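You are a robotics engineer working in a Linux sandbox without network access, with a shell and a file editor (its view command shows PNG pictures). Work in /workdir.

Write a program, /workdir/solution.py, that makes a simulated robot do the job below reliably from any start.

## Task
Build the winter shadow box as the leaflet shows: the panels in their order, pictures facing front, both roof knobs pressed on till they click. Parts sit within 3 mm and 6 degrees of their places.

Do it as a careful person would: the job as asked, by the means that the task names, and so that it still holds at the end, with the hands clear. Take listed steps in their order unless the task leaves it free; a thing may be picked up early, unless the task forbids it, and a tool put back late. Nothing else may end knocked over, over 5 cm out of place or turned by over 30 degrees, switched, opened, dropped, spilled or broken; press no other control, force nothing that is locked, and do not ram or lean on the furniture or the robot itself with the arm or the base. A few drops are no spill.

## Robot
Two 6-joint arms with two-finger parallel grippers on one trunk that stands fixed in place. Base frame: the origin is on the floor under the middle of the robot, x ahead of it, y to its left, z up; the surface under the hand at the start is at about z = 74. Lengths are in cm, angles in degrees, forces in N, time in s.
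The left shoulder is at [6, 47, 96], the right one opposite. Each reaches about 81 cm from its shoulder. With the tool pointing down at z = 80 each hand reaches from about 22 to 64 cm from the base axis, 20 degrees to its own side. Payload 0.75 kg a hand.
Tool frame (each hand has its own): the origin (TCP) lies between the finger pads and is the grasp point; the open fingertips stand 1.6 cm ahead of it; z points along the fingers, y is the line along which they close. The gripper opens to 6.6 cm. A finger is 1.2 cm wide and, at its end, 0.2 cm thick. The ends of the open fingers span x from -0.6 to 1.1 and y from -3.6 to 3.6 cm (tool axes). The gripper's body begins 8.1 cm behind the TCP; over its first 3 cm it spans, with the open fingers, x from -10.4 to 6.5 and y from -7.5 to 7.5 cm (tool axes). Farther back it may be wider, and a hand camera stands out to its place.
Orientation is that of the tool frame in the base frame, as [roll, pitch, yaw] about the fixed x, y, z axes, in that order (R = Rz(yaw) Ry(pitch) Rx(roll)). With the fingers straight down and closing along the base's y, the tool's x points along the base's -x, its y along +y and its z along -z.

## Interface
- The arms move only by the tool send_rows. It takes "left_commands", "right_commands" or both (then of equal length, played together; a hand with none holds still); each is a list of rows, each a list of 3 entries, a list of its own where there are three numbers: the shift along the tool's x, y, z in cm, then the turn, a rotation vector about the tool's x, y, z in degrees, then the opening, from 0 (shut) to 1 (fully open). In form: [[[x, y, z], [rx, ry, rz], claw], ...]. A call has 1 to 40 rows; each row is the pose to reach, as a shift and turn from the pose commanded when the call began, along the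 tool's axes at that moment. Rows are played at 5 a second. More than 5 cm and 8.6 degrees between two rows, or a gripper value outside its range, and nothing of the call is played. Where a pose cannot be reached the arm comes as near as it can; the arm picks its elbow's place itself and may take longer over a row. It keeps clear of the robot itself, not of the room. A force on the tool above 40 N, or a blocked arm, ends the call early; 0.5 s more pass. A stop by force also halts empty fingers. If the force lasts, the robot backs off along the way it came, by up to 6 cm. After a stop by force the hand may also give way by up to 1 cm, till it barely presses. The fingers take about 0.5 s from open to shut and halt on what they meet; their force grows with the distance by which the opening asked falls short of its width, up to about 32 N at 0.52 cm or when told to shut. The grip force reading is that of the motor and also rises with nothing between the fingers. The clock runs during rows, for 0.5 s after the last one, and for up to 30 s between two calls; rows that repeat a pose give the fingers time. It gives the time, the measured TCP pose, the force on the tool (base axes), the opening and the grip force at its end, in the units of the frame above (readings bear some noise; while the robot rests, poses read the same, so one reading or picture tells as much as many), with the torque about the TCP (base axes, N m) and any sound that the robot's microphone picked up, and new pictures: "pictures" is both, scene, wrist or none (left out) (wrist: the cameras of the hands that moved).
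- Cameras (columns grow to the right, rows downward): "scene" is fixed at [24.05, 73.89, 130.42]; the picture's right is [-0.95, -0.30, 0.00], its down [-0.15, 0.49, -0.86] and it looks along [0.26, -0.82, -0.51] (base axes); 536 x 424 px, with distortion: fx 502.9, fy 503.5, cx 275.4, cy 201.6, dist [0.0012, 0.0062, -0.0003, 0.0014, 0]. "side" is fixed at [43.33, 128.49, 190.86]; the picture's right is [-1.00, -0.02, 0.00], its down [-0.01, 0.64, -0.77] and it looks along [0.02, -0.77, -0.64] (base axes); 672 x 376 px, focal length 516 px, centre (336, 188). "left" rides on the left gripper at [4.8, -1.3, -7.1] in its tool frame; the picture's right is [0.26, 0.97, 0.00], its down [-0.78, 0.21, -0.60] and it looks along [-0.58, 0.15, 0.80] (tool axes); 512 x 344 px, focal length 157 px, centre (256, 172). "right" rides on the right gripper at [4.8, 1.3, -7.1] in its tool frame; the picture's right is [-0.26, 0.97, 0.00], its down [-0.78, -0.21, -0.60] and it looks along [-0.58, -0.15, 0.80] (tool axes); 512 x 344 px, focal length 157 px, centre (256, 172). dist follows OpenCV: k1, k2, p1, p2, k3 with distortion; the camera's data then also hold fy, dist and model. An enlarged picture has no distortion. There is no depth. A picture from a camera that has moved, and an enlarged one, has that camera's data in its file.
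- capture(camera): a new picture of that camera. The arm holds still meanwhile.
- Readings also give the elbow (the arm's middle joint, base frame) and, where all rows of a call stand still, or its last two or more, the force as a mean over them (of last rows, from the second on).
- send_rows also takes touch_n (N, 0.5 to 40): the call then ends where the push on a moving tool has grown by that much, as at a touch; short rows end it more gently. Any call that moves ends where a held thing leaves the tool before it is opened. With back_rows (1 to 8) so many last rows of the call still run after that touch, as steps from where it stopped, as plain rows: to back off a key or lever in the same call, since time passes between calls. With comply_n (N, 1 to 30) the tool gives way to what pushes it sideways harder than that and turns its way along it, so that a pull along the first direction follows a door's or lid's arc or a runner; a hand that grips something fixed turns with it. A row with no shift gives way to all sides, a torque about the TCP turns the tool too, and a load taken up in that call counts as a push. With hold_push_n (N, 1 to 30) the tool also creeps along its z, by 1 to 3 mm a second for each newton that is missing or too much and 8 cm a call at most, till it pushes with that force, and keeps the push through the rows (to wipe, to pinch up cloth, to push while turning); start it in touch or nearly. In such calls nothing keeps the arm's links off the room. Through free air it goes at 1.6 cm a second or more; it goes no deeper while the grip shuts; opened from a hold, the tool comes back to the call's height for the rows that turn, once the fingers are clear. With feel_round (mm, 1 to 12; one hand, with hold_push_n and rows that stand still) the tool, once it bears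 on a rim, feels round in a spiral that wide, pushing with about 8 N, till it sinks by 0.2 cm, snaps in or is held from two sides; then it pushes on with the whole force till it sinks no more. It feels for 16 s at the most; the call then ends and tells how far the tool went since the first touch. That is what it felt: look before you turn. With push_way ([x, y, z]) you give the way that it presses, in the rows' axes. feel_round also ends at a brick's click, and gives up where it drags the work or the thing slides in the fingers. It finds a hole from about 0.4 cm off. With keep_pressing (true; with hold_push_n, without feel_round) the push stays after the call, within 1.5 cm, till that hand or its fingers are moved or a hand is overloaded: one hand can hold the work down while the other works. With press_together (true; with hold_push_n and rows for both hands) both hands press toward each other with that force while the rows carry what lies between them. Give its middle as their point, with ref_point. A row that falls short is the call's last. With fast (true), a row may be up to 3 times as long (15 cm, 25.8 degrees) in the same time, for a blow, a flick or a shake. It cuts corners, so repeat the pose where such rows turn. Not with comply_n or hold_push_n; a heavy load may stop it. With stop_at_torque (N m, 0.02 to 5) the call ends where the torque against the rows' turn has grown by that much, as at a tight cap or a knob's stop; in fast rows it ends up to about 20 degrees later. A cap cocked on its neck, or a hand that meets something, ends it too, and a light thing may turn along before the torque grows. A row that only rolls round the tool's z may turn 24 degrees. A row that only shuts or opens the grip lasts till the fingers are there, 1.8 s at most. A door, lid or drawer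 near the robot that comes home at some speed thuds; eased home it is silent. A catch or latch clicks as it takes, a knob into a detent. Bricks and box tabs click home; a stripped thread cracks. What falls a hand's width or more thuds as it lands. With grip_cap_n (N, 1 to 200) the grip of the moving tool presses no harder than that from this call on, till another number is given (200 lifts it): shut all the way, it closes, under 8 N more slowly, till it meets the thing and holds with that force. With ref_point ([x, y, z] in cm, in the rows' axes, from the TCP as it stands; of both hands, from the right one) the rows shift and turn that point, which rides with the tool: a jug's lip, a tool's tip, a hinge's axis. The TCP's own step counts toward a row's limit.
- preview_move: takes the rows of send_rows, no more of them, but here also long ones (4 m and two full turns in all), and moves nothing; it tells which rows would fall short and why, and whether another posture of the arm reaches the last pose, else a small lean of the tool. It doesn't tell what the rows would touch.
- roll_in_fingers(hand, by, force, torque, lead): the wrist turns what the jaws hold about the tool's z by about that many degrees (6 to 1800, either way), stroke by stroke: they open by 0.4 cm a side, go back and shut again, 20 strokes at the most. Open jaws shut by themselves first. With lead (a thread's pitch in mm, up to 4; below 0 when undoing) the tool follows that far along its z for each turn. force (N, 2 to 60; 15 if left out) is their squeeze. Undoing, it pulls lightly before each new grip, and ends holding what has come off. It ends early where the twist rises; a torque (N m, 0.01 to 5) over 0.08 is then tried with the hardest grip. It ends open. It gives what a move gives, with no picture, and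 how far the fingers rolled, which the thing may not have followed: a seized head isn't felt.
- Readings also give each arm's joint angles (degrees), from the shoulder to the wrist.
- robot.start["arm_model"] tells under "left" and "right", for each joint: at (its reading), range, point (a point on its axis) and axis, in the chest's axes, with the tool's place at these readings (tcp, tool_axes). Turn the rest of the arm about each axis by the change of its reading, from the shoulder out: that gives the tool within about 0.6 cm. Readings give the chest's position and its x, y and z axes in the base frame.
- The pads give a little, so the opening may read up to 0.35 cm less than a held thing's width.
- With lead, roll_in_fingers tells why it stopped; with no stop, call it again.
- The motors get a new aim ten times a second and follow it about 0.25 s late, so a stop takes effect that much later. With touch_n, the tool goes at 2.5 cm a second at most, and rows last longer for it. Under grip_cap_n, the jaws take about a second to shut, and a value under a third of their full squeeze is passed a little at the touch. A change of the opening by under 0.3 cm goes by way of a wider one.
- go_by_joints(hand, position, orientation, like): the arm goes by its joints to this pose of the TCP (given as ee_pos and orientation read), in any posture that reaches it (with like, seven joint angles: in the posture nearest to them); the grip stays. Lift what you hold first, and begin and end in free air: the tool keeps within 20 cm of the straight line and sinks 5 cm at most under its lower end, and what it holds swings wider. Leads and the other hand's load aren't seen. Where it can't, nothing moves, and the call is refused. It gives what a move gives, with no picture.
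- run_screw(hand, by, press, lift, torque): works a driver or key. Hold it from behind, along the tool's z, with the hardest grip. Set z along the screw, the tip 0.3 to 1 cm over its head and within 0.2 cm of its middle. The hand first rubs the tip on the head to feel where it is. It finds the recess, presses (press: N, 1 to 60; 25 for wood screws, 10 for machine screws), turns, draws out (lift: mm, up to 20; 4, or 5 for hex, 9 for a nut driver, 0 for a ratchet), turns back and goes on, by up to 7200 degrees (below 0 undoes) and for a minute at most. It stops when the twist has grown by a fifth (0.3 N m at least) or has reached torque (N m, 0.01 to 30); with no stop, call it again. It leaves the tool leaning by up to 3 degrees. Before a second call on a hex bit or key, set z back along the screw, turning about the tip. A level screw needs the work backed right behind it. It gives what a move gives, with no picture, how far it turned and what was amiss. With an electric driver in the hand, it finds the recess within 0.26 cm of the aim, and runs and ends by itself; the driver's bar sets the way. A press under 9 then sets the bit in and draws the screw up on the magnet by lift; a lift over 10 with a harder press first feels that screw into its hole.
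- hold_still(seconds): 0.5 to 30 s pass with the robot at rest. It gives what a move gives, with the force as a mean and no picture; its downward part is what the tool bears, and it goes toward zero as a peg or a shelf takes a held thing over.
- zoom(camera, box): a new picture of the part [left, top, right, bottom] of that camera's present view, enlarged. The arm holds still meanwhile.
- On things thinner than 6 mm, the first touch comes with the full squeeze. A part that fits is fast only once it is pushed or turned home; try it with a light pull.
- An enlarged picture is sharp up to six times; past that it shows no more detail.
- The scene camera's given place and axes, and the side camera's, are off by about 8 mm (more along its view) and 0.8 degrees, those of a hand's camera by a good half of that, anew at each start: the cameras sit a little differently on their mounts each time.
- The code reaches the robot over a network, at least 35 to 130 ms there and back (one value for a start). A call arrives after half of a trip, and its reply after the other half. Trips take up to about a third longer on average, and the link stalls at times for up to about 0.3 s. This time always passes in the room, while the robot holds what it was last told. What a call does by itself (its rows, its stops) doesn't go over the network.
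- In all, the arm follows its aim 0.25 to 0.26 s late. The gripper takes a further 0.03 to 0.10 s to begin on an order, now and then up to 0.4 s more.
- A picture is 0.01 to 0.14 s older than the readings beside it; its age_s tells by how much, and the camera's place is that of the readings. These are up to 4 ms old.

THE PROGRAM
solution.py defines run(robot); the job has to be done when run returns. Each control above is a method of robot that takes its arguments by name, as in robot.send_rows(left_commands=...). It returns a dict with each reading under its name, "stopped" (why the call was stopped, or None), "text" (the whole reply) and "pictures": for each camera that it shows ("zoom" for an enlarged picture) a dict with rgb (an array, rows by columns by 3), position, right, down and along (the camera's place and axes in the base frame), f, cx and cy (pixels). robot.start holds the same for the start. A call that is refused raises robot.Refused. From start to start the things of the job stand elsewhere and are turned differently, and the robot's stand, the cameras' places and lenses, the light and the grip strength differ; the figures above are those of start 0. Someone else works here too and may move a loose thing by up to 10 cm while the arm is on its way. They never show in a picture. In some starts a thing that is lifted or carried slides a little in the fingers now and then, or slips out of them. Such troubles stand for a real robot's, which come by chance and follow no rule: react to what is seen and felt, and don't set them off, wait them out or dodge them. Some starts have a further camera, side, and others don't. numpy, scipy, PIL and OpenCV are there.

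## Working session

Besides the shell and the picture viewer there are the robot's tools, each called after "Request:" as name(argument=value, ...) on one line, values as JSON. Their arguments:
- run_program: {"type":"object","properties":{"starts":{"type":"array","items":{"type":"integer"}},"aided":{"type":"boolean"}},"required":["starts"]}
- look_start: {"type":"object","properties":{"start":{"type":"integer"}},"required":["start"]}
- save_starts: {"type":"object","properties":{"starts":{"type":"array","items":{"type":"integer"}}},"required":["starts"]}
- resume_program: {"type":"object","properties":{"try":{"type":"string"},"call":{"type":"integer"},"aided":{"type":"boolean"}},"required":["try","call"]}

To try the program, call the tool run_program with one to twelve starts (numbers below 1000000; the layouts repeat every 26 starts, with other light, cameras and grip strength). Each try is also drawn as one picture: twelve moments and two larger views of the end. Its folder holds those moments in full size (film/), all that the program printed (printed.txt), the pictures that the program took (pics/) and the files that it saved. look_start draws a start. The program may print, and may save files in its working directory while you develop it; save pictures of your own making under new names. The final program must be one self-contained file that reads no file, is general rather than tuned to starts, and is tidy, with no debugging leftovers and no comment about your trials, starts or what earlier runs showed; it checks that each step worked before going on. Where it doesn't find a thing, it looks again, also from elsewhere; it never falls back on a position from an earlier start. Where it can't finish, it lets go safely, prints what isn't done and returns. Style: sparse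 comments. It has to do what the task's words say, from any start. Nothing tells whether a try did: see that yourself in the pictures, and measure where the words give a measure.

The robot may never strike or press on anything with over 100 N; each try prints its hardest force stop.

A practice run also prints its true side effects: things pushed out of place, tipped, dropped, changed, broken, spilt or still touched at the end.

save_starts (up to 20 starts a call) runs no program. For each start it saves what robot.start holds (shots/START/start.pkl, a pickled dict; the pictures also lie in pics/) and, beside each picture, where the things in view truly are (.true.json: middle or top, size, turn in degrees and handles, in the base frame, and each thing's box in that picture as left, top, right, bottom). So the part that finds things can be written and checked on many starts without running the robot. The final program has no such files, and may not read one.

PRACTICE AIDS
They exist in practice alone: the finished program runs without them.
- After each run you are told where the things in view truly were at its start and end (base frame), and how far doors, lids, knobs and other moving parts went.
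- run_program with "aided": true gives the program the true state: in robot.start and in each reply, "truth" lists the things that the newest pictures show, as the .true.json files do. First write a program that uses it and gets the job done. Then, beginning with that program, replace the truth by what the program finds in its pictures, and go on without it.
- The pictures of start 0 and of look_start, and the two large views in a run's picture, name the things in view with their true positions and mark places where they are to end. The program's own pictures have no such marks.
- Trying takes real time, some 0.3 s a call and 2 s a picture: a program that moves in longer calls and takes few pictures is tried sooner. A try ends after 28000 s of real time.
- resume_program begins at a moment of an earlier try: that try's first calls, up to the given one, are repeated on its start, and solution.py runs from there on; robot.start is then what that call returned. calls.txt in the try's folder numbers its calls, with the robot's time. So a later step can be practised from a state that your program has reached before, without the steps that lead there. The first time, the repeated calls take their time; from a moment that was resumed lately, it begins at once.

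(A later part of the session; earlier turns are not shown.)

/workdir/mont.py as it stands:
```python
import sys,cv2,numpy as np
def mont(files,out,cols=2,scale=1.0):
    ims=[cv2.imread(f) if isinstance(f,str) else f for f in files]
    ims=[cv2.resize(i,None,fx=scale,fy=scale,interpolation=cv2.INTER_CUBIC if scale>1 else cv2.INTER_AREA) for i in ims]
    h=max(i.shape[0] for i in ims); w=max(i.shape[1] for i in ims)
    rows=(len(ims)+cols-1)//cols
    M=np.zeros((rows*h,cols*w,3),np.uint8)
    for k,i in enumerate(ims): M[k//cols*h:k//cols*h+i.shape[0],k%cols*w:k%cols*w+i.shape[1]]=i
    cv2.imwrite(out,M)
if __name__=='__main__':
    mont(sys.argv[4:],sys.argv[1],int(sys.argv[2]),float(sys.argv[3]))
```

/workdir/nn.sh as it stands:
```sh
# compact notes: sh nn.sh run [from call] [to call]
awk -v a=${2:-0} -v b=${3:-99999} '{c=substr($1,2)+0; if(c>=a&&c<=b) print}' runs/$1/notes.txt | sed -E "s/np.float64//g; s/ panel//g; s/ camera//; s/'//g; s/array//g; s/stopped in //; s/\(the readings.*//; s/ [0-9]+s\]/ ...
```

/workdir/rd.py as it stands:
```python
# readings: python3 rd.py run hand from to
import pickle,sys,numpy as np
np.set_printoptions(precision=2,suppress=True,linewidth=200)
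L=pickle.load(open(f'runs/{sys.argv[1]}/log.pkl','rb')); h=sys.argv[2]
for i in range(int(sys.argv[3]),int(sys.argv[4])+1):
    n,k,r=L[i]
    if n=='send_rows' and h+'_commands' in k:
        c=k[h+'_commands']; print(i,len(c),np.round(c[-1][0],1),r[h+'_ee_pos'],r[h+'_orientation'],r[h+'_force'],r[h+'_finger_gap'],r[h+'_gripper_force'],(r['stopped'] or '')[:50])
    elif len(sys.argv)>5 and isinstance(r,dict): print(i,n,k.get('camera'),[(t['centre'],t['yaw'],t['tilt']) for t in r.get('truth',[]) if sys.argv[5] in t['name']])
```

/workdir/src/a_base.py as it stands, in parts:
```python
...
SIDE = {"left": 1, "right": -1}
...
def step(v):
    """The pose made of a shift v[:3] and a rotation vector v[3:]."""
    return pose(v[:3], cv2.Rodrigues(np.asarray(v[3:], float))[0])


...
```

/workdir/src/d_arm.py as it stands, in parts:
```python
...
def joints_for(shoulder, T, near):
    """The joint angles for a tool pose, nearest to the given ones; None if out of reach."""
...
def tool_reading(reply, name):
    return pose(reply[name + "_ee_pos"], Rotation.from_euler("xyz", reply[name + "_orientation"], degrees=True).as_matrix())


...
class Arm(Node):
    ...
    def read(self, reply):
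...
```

```bash
cd /workdir && python3 - <<'E'
import pickle,glob,numpy as np
D=[]
for f in glob.glob('runs/01[01]*/log.pkl'):
    for n,k,r in pickle.load(open(f,'rb'))[1:]:
        if n=='send_rows' and isinstance(r,dict) and not r['stopped']:
            for h in('left','right'):
                if h+'_commands' in k: D.append((r[h+'_joint angles'][3]-11.3,np.linalg.norm(r[h+'_force'])))
D=np.array(D)
for a in range(25,100,5):
    m=(D[:,0]>=a)&(D[:,0]<a+5)
    if m.any(): print(a,m.sum(),np.percentile(D[m,1],[50,90,100]).round())
E
for s in 8 22 52; do echo "== $s"; sh nn.sh 011_start$s | awk '/choose roof/{f=1} f' | grep -v " look \|watch" | cut -c1-260 | head -32; done
```

```text
30 3 [ 9. 24. 28.]
35 19 [ 7. 25. 27.]
40 55 [15. 25. 28.]
45 141 [13. 22. 28.]
50 127 [13. 22. 28.]
55 140 [13. 21. 27.]
60 99 [12. 22. 33.]
65 107 [ 9. 20. 32.]
70 101 [11. 19. 31.]
75 75 [14. 17. 30.]
80 81 [ 9. 16. 22.]
85 166 [ 9. 16. 22.]
90 126 [ 8. 15. 20.]
95 37 [ 8. 16. 20.]
== 8
 343 choose roof right 3.8 -0. -.94 2.47 0. .34 -.94 0 -0. -28. 56. 18. 43. 144. 
 349 take roof off .08 .01 .11 .22 -.27 -.25 
 350 gap 5.54 -8.52 -.29 3.94 20.7
 351 lift None 3. .6 -7. 5.54
 358 align 0 2 -.14 -.17 3.64 -.15 -.1 3.38 -> -.04 .07 -.03 -.04 .07 .04 
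 363 align 1 3 0. -.08 -.07 -0. -.15 -.03 -> .06 .01 -.06 .06 .04 -.03 
 364 sunk -.03 -0. .25 -.03 .06 .13 2.1 5.2 5.4 
 366 seen -.04 -.14 .17 -.04 -.13 .08 est 26.66 .31 86.84 -89.0 true 27.4 .2 87.1 -89.0 0 est 29.4 .32 80.54 -89.0 true 30.0 .3 80.7 -89.0 0 
 370 placed -.08 -.11 .14 .59 .1 .25 est 26.69 .36 86.84 -88.8 true 27.4 .2 87.0 -89.0 0 
 370 CHECKPOINT
 370 choose knob right 2.6 .04 -0. 2.29 -.28 0. -.96 0 21. -36. 74. 8. 67. -162. 
 376 take knob off .06 -.08 .1 .06 -.12 .06 
 377 gap 1.72 8.39 2.32 6.62 21.2
 378 lift None -2.5 -.5 -6.8 1.72
 389 align 0 6 -.32 .35 2.71 -> .03 -.02 -.17 
 397 align 1 6 .09 -.2 -.22 -> .05 -.03 .05 
 398 SOUND heard snap
 398 sunk -.15 .03 .14 4. 8.7 11.7 
 400 TROUBLE the knob is not to be seen
 407 TROUBLE the knob is not to be seen
 410 SOUND heard pop
 414 TROUBLE the knob is not to be seen
== 22
 349 choose roof right 1.0 .69 -0. 2.51 -.17 0. -.98 0 3. -27. 54. 7. 54. 164. 
 360 take roof off -.06 .05 .13 .05 .16 -.09 
 361 gap 1.51 5.53 .54 -2.36 32.9
 362 lift None -1. .5 -9.2 1.51
 371 align 0 5 .77 -.6 3.17 .77 -.48 3.19 -> .02 -.05 .02 .02 -.05 .05 
 380 align 1 6 .02 -.3 -.04 .02 -.29 -.05 -> -.01 -.12 -.05 -.01 -.17 -.04 
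 381 sunk -.08 .09 .29 -.08 .06 .14 .7 4.9 7.7 
 383 seen -.04 -.15 .12 -.05 -.15 .45 est 27.1 -.34 87.17 -89.2 true 27.7 -.4 87.2 -90.0 1 est 29.86 -.38 80.71 -89.2 true 30.4 -.4 80.7 -90.0 0 
 387 placed .03 -.18 .05 .15 -.29 .15 est 27.08 -.44 86.93 -89.1 true 27.7 -.5 87.0 -90.0 0 
 387 CHECKPOINT
 387 choose knob right 2.7 -.15 -.83 2.06 .05 .27 -.96 0 16. -47. 96. 26. 36. 96. 
 395 take knob off .04 -.05 .04 -.1 -.17 .13 
 396 gap 1.7 12.34 4.22 -2.33 32.6
 397 lift None -1.7 -.2 -9.6 1.7
 408 align 0 6 .5 -.69 2.39 -> .22 -.08 -.31 
 413 align 1 3 .31 -.37 -.32 -> -.04 .03 .04 
 414 sunk -.43 .28 1.06 1.4 3.9 12.4 
 416 seen -.4 .2 1.05 est 27.39 7.15 88.24 .6 true 44.0 -21.1 75.6 89.0 0 28.1 7.1 88.4 83.0 4 est 29.88 -.31 80.72 -89.3 true 30.4 -.4 80.7 -90.0 0 
 417 STOP row 5 right hand : it sank and bears again or is held from two sides; the commanded pose is now the measured one
 417 press left_mean force: -2.61 .58 2.03 right_mean force: 1.21 4.99 12.04 "right joints allow a turn about the tools z of: 10.0 -330.0 " the right tool went since the first touch: .04 .61 -1.11 sto
 417 felt -1.09 .31 -.02 
 418 press left_mean force: -1.63 .13 .12 right_mean force: 1.81 5.92 8.54 "right joints allow a turn about the tools z of: 10.0 -330.0 " stops so far: 2 the hardest at 40 N 
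 418 pressed 10 -2.04 .62 -1.18 1.81 5.92 8.54 
 419 press left_mean force: -1.19 .13 .11 right_mean force: 1.66 6.89 19.33 "right joints allow a turn about the tools z of: 10.0 -330.0 " stops so far: 2 the hardest at 40 N 
 419 pressed 18 -2.45 .78 -1.59 1.66 6.89 19.33 
 420 press left_mean force: -.98 .19 .08 right_mean force: .23 4.02 28.25 "right joints allow a turn about the tools z of: 10.0 -330.0 " stops so far: 2 the hardest at 40 N 
 420 pressed 26 -3.06 1.06 -1.98 .23 4.02 28.25 
 421 SOUND heard thud
 424 TROUBLE the knob is not to be seen
 428 choose knob left 1.8 -.83 -.15 2.06 .27 .05 -.96 0 -71. -56. 83. 19. 60. 89. 
 432 TROUBLE the knob is not where it was
 436 choose knob left 1.8 -.83 -.15 2.06 .27 .05 -.96 0 -71. -56. 83. 19. 60. 89. 
== 52
 342 choose roof right .8 -.69 0. 2.51 .17 -0. -.98 0 4. -40. 80. 12. 50. 93. 
 349 take roof off -.05 -.03 .04 -.16 -.05 -.34 
 350 gap 1.52 -8.17 -.39 3.35 33.0
 351 lift None -1.3 -.1 -9.2 1.52
 362 align 0 6 .46 -.34 3.13 .46 -.18 3.43 -> .12 -.06 -.19 .12 -.05 -.27 
 366 align 1 2 .19 -.28 -.18 .19 -.33 -.33 -> -.02 .05 .16 -.02 .06 .19 
 367 sunk -.48 .41 1.4 -.47 .46 1.74 2.5 4.6 20.2 
 369 seen -.42 .31 1.63 -.42 .3 1.62 est 27.27 1.4 88.51 91.8 true 27.6 1.3 88.6 91.0 0 est 29.55 1.04 80.7 -88.2 true 29.8 1.0 80.7 -88.0 0 
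 369 TROUBLE the roof does not go on its pegs
 383 align 0 6 .16 .28 2.4 .16 .37 2.37 -> -.09 .01 .05 -.09 .03 .11 
 387 align 1 2 -.14 .15 .38 -.14 .16 .48 -> .07 -.03 -.08 .07 -.04 -.13 
 388 sunk -.03 .17 .32 -.03 .2 .31 1.5 -.1 9.2 
 390 seen -.05 .16 .4 -.05 .21 .44 est 27.14 1.03 87.29 91.6 true 27.1 .9 87.0 91.0 0 est 29.55 1.05 80.69 -88.2 true 29.8 1.0 80.7 -88.0 0 
 394 placed .06 -.22 .48 -.62 -.03 -.13 est 27.18 1.05 87.36 91.7 true 27.1 .9 87.0 91.0 0 
 394 CHECKPOINT
 394 choose knob right 3.1 .3 -0. 2.34 -.42 0. -.91 0 21. -29. 63. 8. 82. -162. 
 398 TROUBLE the knob is not where it was
 402 choose knob right 3.1 .3 -0. 2.34 -.42 0. -.91 0 21. -31. 64. 7. 81. -162. 
 404 TROUBLE the knob is not where it was
 408 choose knob right 3.1 .3 -0. 2.34 -.42 0. -.91 0 21. -31. 65. 7. 81. -162. 
 411 TROUBLE the knob is not where it was
 411 CHECKPOINT
 411 choose knob right .0 -.42 0. 2.1 0. 0. -1. 0 34. -40. 80. -2. 51. -145. 
 417 take knob off -.01 .03 -.04 -.15 -.09 .05 
 418 gap 1.72 3.52 3.26 4.03 32.5
 419 lift None -.4 .3 -8.1 1.72
 424 align 0 1 -.41 .3 3.52 -> .05 0. -.14 
 430 align 1 4 .07 -.01 -.1 -> -.01 .05 .02 
 431 sunk -.47 .26 1.04 1.2 2.9 18.3 
 433 seen -.3 .09 1.64 est 27.29 -5.7 88.83 -118.4 true 27.3 -5.7 88.4 -31.0 9 53.8 -29.2 75.6 90.0 0 est 29.53 1.15 80.7 -88.1 true 29.8 1.0 80.7 -88.0 0 
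 434 STOP row 5 right hand : it sank and bears again or is held from two sides; the commanded pose is now the measured one
 434 press left_mean force: -3.9 2.09 2.18 right_mean force: 1.49 2.65 12.25 "right joints allow a turn about the tools z of: 170.0 -170.0 " the right tool went since the first touch: .15 .14 -.79 row
```

```bash
cd /workdir && W=170 sh nn.sh 011_start22 397 416 | cut -c1-170; python3 rd.py 011_start22 right 398 414; cd runs/011_start22; ls o04[01]*; python3 ../../mont.py ../../v/m.png 3 1 o0400.jpg o0401.jpg o0409.jpg o0410.jpg o0415.jpg o0416.jpg
```

```text
 397 lift None -1.7 -.2 -9.6 1.7
 398 watch 35 25 25
 400 look left {frame .68 roof .86 tea light .48 knob .69} MISSED sky 
 401 look right {frame .73 roof .79 knob .63} MISSED board 
 408 align 0 6 .5 -.69 2.39 -> .22 -.08 -.31 
 409 look left {roof .6 knob .51} MISSED sky frame tea light tea light 
 410 look right {roof .88 knob .71} MISSED board 
 413 align 1 3 .31 -.37 -.32 -> -.04 .03 .04 
 414 sunk -.43 .28 1.06 1.4 3.9 12.4 
 415 look left {roof .58 knob .51} MISSED sky frame tea light tea light 
 416 look right {roof .76 knob .78} MISSED board 
 416 seen -.4 .2 1.05 est 27.39 7.15 88.24 .6 true 44.0 -21.1 75.6 89.0 0 28.1 7.1 88.4 83.0 4 est 29.88 -.31 80.72 -89.3 true 30.4 -.4 80.7 -90.0 0 
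398 22 [ 34.1 -22.3  -1.8] [27.14, 5.17, 92.2] [179.3, -14.9, 81.4] [-8.7, -19.1, -2.2] 1.67 32.4 
402 3 [-1.   0.6  3.2] [27.82, 5.18, 89.42] [178.7, -17.2, 81.7] [1.7, 5.3, 7.3] 1.67 32.7 
403 2 [ 1.   0.1 -0.7] [27.82, 5.5, 89.51] [179.1, -18.2, 81.6] [-4.8, -8.8, -1.7] 1.67 33.0 
404 2 [ 0.3 -0.1 -0.7] [27.77, 5.58, 89.9] [179.3, -18.0, 81.6] [-2.7, -3.9, 0.4] 1.67 33.4 
405 2 [-0.3 -0.2 -0.3] [27.68, 5.33, 89.4] [179.4, -17.7, 81.5] [9.6, 19.5, 2.2] 1.67 33.2 
406 2 [ 1.   0.  -1.1] [27.51, 5.49, 89.61] [179.4, -17.8, 81.8] [1.2, 2.3, -4.9] 1.67 33.6 
407 2 [ 0.1  0.2 -0. ] [27.63, 5.78, 90.06] [179.2, -18.5, 82.1] [-1.9, -5.4, -7.2] 1.67 33.8 
408 2 [-1.2 -0.   1.3] [27.59, 5.35, 89.51] [179.3, -17.7, 81.8] [7.0, 14.5, 2.0] 1.67 33.0 
411 2 [ 0.9  0.4 -1.3] [28.06, 5.77, 89.92] [177.8, -19.4, 82.4] [9.7, 21.0, -0.4] 1.67 32.6 
412 2 [-0.2 -0.2  0. ] [27.88, 5.77, 89.92] [178.4, -19.5, 82.1] [6.9, 15.8, -3.4] 1.67 33.3 
413 2 [-0.1  0.1  0. ] [27.91, 5.65, 89.85] [178.1, -19.1, 82.6] [5.9, 16.0, -3.7] 1.67 33.1 
414 7 [-1.5 -0.2  3.6] [28.11, 6.0, 89.27] [177.8, -20.3, 82.4] [1.4, 3.9, 12.4] 1.67 32.5 
o0400.jpg
o0401.jpg
o0409.jpg
o0410.jpg
o0415.jpg
o0416.jpg
```

View /workdir/v/m.png

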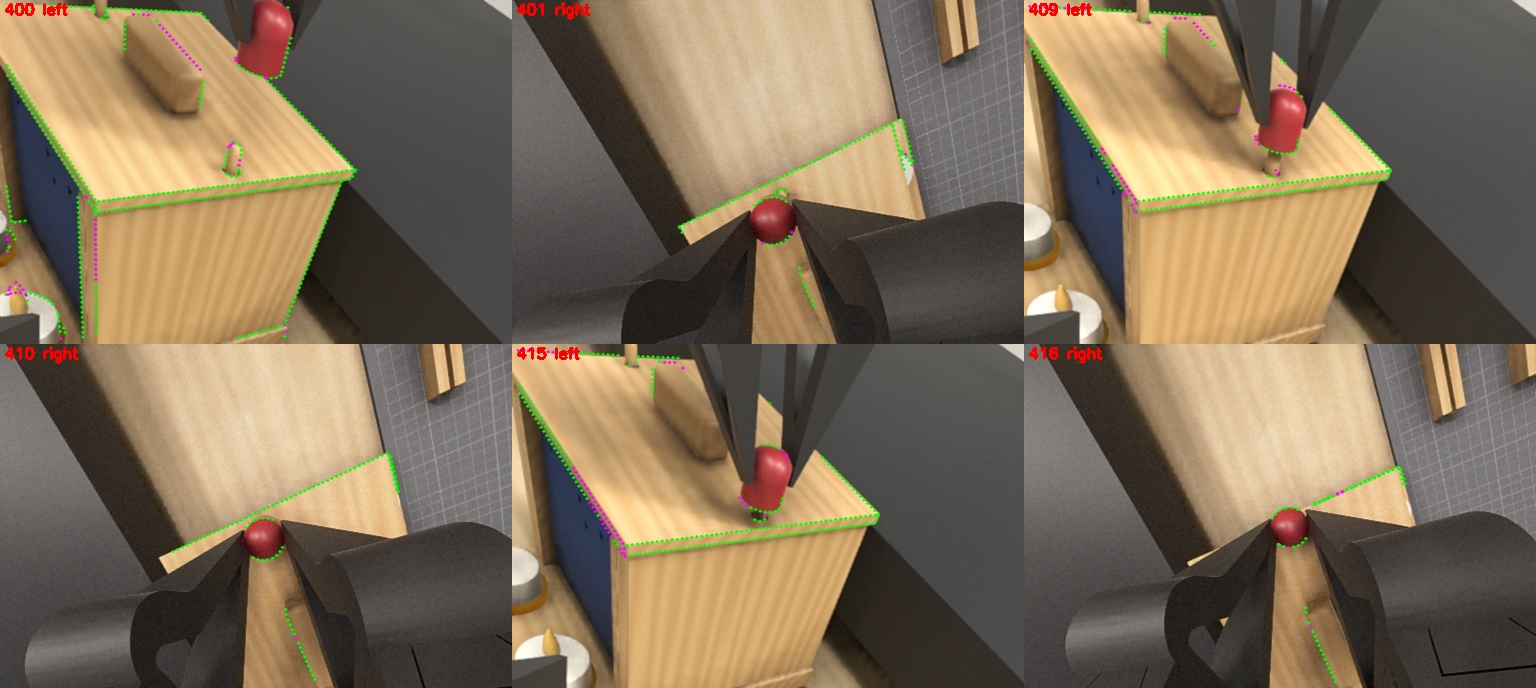

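```bash
cd /workdir && python3 - <<'E'
import pickle,numpy as np
L=pickle.load(open('runs/011_start22/log.pkl','rb'))
for i in range(398,417):
    n,k,r=L[i]
    print(i,n,list(k)[0],r.get('time'),r.get('left_ee_pos'),r.get('left_orientation'),r.get('left_joint angles'),r.get('right_ee_pos'),[np.round(p['position'],2).tolist() for p in r['pictures'].values()], k.get('box',''))
E
```

```text
398 send_rows right_commands 686.3 [27.38, 32.1, 102.56] [-179.3, 13.8, -179.2] [41.6, -25.5, 0.0, 122.6, -9.2, 72.4, 44.3] [27.14, 5.17, 92.2] [] 
399 send_rows left_commands 690.5 [37.36, 20.88, 90.46] [177.1, -67.5, -122.2] [14.7, 32.5, 0.0, 99.5, 60.0, 89.2, 45.3] [27.23, 5.26, 92.27] [] 
400 zoom camera None None None None None [[41.21, 23.86, 97.57]] [183.1, 36.3, 337.0, 139.7]
401 zoom camera None None None None None [[28.82, 7.91, 100.19]] [89.3, 0.0, 421.9, 223.5]
402 send_rows right_commands 694.2 [37.44, 20.84, 90.49] [177.4, -67.5, -122.5] [14.7, 32.5, 0.0, 99.3, 60.0, 89.3, 45.3] [27.82, 5.18, 89.42] [] 
403 send_rows right_commands 695.3 [37.46, 20.84, 90.5] [177.5, -67.6, -122.5] [14.7, 32.5, 0.0, 99.2, 60.0, 89.3, 45.3] [27.82, 5.5, 89.51] [] 
404 send_rows right_commands 696.4 [37.47, 20.84, 90.5] [177.5, -67.6, -122.5] [14.7, 32.6, 0.0, 99.2, 60.0, 89.3, 45.3] [27.77, 5.58, 89.9] [] 
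405 send_rows right_commands 697.3 [37.49, 20.84, 90.5] [177.6, -67.6, -122.6] [14.7, 32.6, 0.0, 99.2, 60.0, 89.4, 45.3] [27.68, 5.33, 89.4] [] 
406 send_rows right_commands 698.3 [37.5, 20.87, 90.5] [177.6, -67.6, -122.6] [14.7, 32.6, 0.0, 99.1, 60.0, 89.4, 45.3] [27.51, 5.49, 89.61] [] 
407 send_rows right_commands 699.3 [37.51, 20.87, 90.5] [177.6, -67.6, -122.6] [14.7, 32.6, 0.0, 99.1, 60.0, 89.4, 45.3] [27.63, 5.78, 90.06] [] 
408 send_rows right_commands 700.2 [37.52, 20.87, 90.5] [177.6, -67.6, -122.6] [14.7, 32.6, 0.0, 99.1, 60.0, 89.4, 45.3] [27.59, 5.35, 89.51] [] 
409 zoom camera None None None None None [[41.33, 23.87, 97.64]] [178.0, 35.4, 334.6, 140.7]
410 zoom camera None None None None None [[29.1, 7.55, 97.5]] [64.6, 0.0, 441.3, 253.1]
411 send_rows right_commands 704.8 [37.55, 20.87, 90.49] [177.6, -67.6, -122.6] [14.6, 32.7, 0.0, 99.0, 60.0, 89.4, 45.3] [28.06, 5.77, 89.92] [] 
412 send_rows right_commands 705.8 [37.55, 20.87, 90.49] [177.6, -67.6, -122.6] [14.6, 32.7, 0.0, 99.0, 60.1, 89.4, 45.3] [27.88, 5.77, 89.92] [] 
413 send_rows right_commands 706.7 [37.55, 20.87, 90.49] [177.6, -67.6, -122.6] [14.6, 32.7, 0.0, 99.0, 60.1, 89.4, 45.3] [27.91, 5.65, 89.85] [] 
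414 send_rows right_commands 708.7 [37.56, 20.87, 90.5] [177.6, -67.7, -122.6] [14.6, 32.7, 0.0, 99.0, 60.1, 89.5, 45.3] [28.11, 6.0, 89.27] [] 
415 zoom camera None None None None None [[41.38, 23.89, 97.61]] [178.2, 35.5, 334.6, 140.6]
416 zoom camera None None None None None [[29.38, 7.92, 97.44]] [50.7, 0.0, 451.4, 269.2]
```

```bash
cd /workdir && cat > t17.py <<'E'
import pickle,numpy as np,glob
for f in 'a_base b_shapes c_see d_arm'.split(): exec(open(f'src/{f}.py').read())
np.set_printoptions(precision=2,suppress=True,linewidth=200)
# per arm: list of (t, q, rows in joint space or None, held)
S=[]
for f in sorted(glob.glob('runs/011*/log.pkl')):
    L=pickle.load(open(f,'rb')); st=L[0][2]
    for h,sd in SIDE.items():
        sh=np.array(st['chest position'])+st['arm_model'][h]['point'][1]; aim=tool_reading(st,h); seq=[]
        for n,k,r in L[1:]:
            if n!='send_rows' or not isinstance(r,dict): continue
            a=r[h+'_joint angles']; q0=np.radians([-sd*a[0],a[1]-78.7,a[3]-11.3,-sd*a[4],a[5],-sd*a[6]])
            T=tool_reading(r,h); q=joints_for(sh,T,q0); rows=None
            if h+'_commands' in k:
                if r['stopped'] or 'hold_push_n' in k:
                    aim=T; S.append((f,h,seq)); seq=[]
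                    if 'hold_push_n' in k: break
                    continue
                Ts=[aim@step(np.r_[a[0],np.radians(a[1])]) for a in k[h+'_commands']]; aim=Ts[-1]
                rows=[]; n_=q
                for A in Ts[::-1]:
                    n_=joints_for(sh,A,n_); rows.append(n_)
                    if n_ is None: break
                if n_ is None: S.append((f,h,seq)); seq=[]; continue
                rows=np.degrees(rows[::-1])
            u=joints_for(sh,aim,q)
            if u is not None: seq.append((r['time'],np.degrees(q),np.degrees(u),rows,r[h+'_finger_gap']))
        S.append((f,h,seq))
pickle.dump(S,open('v/seq.pkl','wb'))
n=0
for f,h,seq in S:
    i=0
    while i<len(seq):
        j=i+1
        while j<len(seq) and seq[j][3] is None: j+=1
        if seq[j-1][0]-seq[i][0]>25 and n<14 and i%3==0:
            n+=1; t0=seq[i][0]; print(f[9:16],h[0],seq[i][1].round())
            for dt in (0,4,10,25):
                k=min(range(i,j),key=lambda k:abs(seq[k][0]-t0-dt)); print('    %4.1f'%(seq[k][0]-t0),seq[k][2]-seq[k][1])
        i=j
E
python3 t17.py
```

```text
start11 l [-24. -39.  62. -59.  97. -61.]
     0.0 [ 0.09  0.24 -0.19 -0.01 -0.32 -0.27]
     3.8 [ 0.07  0.06  0.11  0.   -0.39 -0.25]
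     9.7 [ 0.05  0.01  0.3   0.01 -0.46 -0.19]
    23.4 [ 0.01 -0.21  0.47  0.08 -0.52 -0.2 ]
start22 r [  39. -105.  110.   -8.   75.   39.]
     0.0 [ 0.68 -0.24 -0.84 -0.51  0.95  0.45]
     3.6 [ 0.51 -0.16 -0.74 -0.42  0.82  0.29]
     9.5 [ 0.52 -0.06 -0.61 -0.38  0.82  0.31]
    26.1 [ 0.48  0.14 -0.39 -0.36  0.62  0.42]
start22 r [ 16. -36.  69.  60.  83.  56.]
     0.0 [-0.18  0.5  -0.27  0.06 -0.17  0.06]
     3.8 [-0.14  0.46 -0.18 -0.06 -0.2   0.05]
    11.1 [-0.1   0.4  -0.14 -0.09 -0.15  0.03]
    18.9 [-0.03  0.3  -0.13 -0.14 -0.22  0.11]
start22 r [ 24. -47.  77.  62.  91.  55.]
     0.0 [-0.26  0.77 -0.55  0.22  0.03  0.22]
     3.7 [-0.21  0.74 -0.43  0.17  0.05  0.24]
    10.3 [-0.14  0.56 -0.18 -0.01 -0.08  0.16]
    22.7 [-0.11  0.41 -0.06  0.01 -0.09  0.11]
start3/ r [ 16. -36.  67.  58.  83.  57.]
     0.0 [-0.12  0.5  -0.25 -0.07  0.11  0.19]
     4.1 [-0.05  0.4  -0.07 -0.17  0.04  0.16]
     9.6 [-0.05  0.27  0.16 -0.11 -0.09  0.12]
    28.9 [-0.02  0.06  0.22 -0.17 -0.12  0.11]
start3/ r [ 10. -26.  48.  51. 100.  58.]
     0.0 [-0.29  0.05  0.35 -0.16 -0.21 -0.02]
     4.1 [-0.25  0.05  0.38 -0.21 -0.17 -0.03]
     9.3 [-0.24 -0.09  0.56 -0.29 -0.25 -0.06]
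    19.5 [-0.18 -0.23  0.61 -0.33 -0.31 -0.02]
start3/ r [ 22. -35.  54.  59.  98.  64.]
     0.0 [-0.22  0.66 -0.65  0.12  0.28  0.4 ]
     3.9 [-0.18  0.55 -0.46  0.03  0.17  0.39]
    11.1 [-0.12  0.47 -0.37  0.01  0.21  0.4 ]
    27.6 [-0.09  0.23 -0.18 -0.01  0.06  0.37]
start52 r [  40. -106.  101.   -9.   88.   40.]
     0.0 [ 0.64 -0.15 -0.77 -0.23  0.38  0.44]
     1.9 [ 0.59 -0.11 -0.7  -0.24  0.4   0.4 ]
    10.4 [ 0.49 -0.01 -0.37 -0.25  0.24  0.37]
    27.4 [ 0.56  0.22 -0.25 -0.37  0.14  0.59]
start52 r [ 22. -35.  55.  59.  98.  65.]
     0.0 [-0.23  0.06  0.01  0.04 -0.03  0.03]
     4.6 [-0.17  0.08  0.09  0.01 -0.03  0.01]
     9.9 [-0.16 -0.02  0.23  0.01 -0.05  0.02]
    27.4 [-0.12 -0.25  0.43 -0.06 -0.12 -0.03]
start8/ r [ 17. -37.  69.  61.  80.  59.]
     0.0 [-0.25  0.21 -0.11 -0.3  -0.04  0.12]
     4.0 [-0.21  0.2  -0.   -0.33 -0.02  0.16]
     9.0 [-0.18  0.15  0.1  -0.32 -0.05  0.17]
    18.8 [-0.14 -0.01  0.26 -0.37 -0.15  0.15]
start8/ r [ 22. -36.  56.  61.  96.  65.]
     0.0 [-0.1   0.33 -0.41  0.28 -0.09  0.23]
     4.1 [-0.09  0.29 -0.23  0.22 -0.06  0.19]
    10.2 [-0.02  0.2  -0.09  0.24 -0.13  0.22]
    26.2 [ 0.    0.04 -0.02  0.14 -0.08  0.17]
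start8/ r [ 27. -53.  87.  64.  85.  54.]
     0.0 [ 0.07  0.12 -0.32  0.12  0.13  0.05]
     3.5 [ 0.06  0.09 -0.16  0.11  0.09  0.01]
     9.1 [ 0.16 -0.01  0.11  0.17 -0.05 -0.02]
    23.3 [ 0.22 -0.16  0.21  0.07 -0.06 -0.03]
```

```bash
cd /workdir && cat > t18.py <<'E'
import pickle,numpy as np
np.set_printoptions(precision=2,suppress=True,linewidth=200)
S=pickle.load(open('v/seq.pkl','rb'))
for f,h,seq in S:
    if 'start22' in f and h=='right':
        for a,b in zip(seq,seq[1:]):
            if (693<b[0]<708 or 640<b[0]<662) and b[3] is not None: print('%.1f'%b[0],len(b[3]),'dq',b[1]-a[1],'e',b[2]-b[1], b[1].round())
E
python3 t18.py
```

```text
640.2 2 dq [ 0.12 -0.07  0.05  0.06 -0.07  0.59] e [ 0.23 -1.85 -1.81  1.09  1.4   0.15] [ 63. -51.  70.   5.  63. 149.]
641.2 2 dq [ 0.01 -0.06 -0.34  0.04  0.43 -0.37] e [ 0.09 -1.82 -1.69  1.11  1.08 -0.18] [ 63. -51.  70.   5.  63. 149.]
644.7 2 dq [-0.2   0.37 -0.78  0.14  0.5  -0.42] e [-0.18  0.24 -1.59  1.16  1.15 -0.06] [ 63. -51.  69.   6.  63. 148.]
645.7 2 dq [-0.26  0.01  0.73  0.34 -0.1   0.02] e [-0.05 -0.31 -0.73  0.87  1.13  0.04] [ 62. -51.  70.   6.  63. 148.]
646.7 2 dq [ 0.05  0.06 -0.72 -0.77  0.01  0.35] e [ 0.16 -1.6  -1.75  1.07  1.21 -0.17] [ 62. -50.  69.   5.  63. 149.]
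647.7 2 dq [ 0.21 -0.1   0.53  0.24  0.05 -0.23] e [ 0.07 -2.02 -0.75  1.39  1.17 -0.25] [ 63. -51.  70.   5.  63. 149.]
648.6 2 dq [-0.21 -0.01 -1.19  0.52  0.46 -0.44] e [ 0.02 -2.05 -1.13  0.99  0.68  0.17] [ 62. -51.  69.   6.  64. 148.]
649.6 2 dq [ 0.   -0.16  1.01 -0.39 -0.74  0.49] e [ 0.23 -1.96 -0.41  0.91  0.78  0.45] [ 62. -51.  70.   5.  63. 149.]
650.6 2 dq [ 0.34 -0.06  0.22 -0.01 -0.05  0.33] e [ 0.03 -0.97 -1.26  1.16  1.25 -0.19] [ 63. -51.  70.   5.  63. 149.]
653.0 9 dq [-0.17  1.06  1.97  0.27 -3.65 -0.65] e [-0.11  0.79 -0.87  1.24  1.17 -0.33] [ 63. -50.  72.   6.  59. 148.]
657.5 3 dq [-0.04  0.09  0.07  0.26 -0.14 -0.09] e [-0.07  0.7  -0.94  0.98  1.31 -0.24] [ 62. -50.  72.   6.  59. 148.]
659.5 7 dq [-0.26 -4.96 -3.65 -0.13  8.5   0.79] e [-0.13 -1.5  -2.29  0.69  1.55  0.14] [ 62. -55.  68.   6.  68. 149.]
694.2 3 dq [-0.69  0.37  5.38  0.65 -7.94 -1.45] e [ 0.01  0.43 -0.7   1.45  0.53 -0.13] [ 66. -44.  61.   4.  56. 163.]
695.3 2 dq [-0.09  0.02 -0.01  0.82 -0.85 -0.44] e [ 0.08  0.4  -2.2   1.14  1.32  0.06] [ 66. -44.  61.   5.  55. 163.]
696.4 2 dq [ 0.03  0.03 -0.87  0.1   1.09  0.03] e [ 0.13 -0.16 -1.77  1.17  0.97 -0.12] [ 66. -44.  60.   5.  57. 163.]
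697.3 2 dq [-0.02 -0.05  1.02  0.03 -0.66 -0.01] e [ 0.2  -1.16 -1.39  1.21  1.19 -0.25] [ 66. -44.  61.   5.  56. 163.]
698.3 2 dq [ 0.2  -0.01 -0.37  0.05  0.3  -0.09] e [ 0.11 -1.6  -2.49  1.19  1.29 -0.28] [ 66. -44.  61.   5.  56. 162.]
699.3 2 dq [-0.02 -0.06 -0.64  0.1  -0.01 -0.31] e [-0.08 -1.4  -2.16  1.11  1.36 -0.07] [ 66. -44.  60.   5.  56. 162.]
700.2 2 dq [-0.08 -0.03  0.98 -0.21 -0.17  0.25] e [-0.1  -0.45 -1.95  1.07  1.58 -0.03] [ 66. -44.  61.   5.  56. 162.]
704.8 2 dq [ 0.03 -0.32  0.14 -0.91 -1.86  0.03] e [-0.13 -1.8  -1.47  1.13  1.26 -0.38] [ 66. -44.  61.   4.  54. 162.]
705.8 2 dq [-0.01 -0.11  0.2   0.63 -0.03 -0.1 ] e [-0.12 -1.81 -1.37  1.01  1.62 -0.33] [ 66. -44.  61.   5.  54. 162.]
706.7 2 dq [ 0.01  0.04 -0.02 -0.3   0.3  -0.3 ] e [-0.09 -1.91 -1.14  0.86  1.35 -0.05] [ 66. -44.  61.   4.  54. 162.]
```

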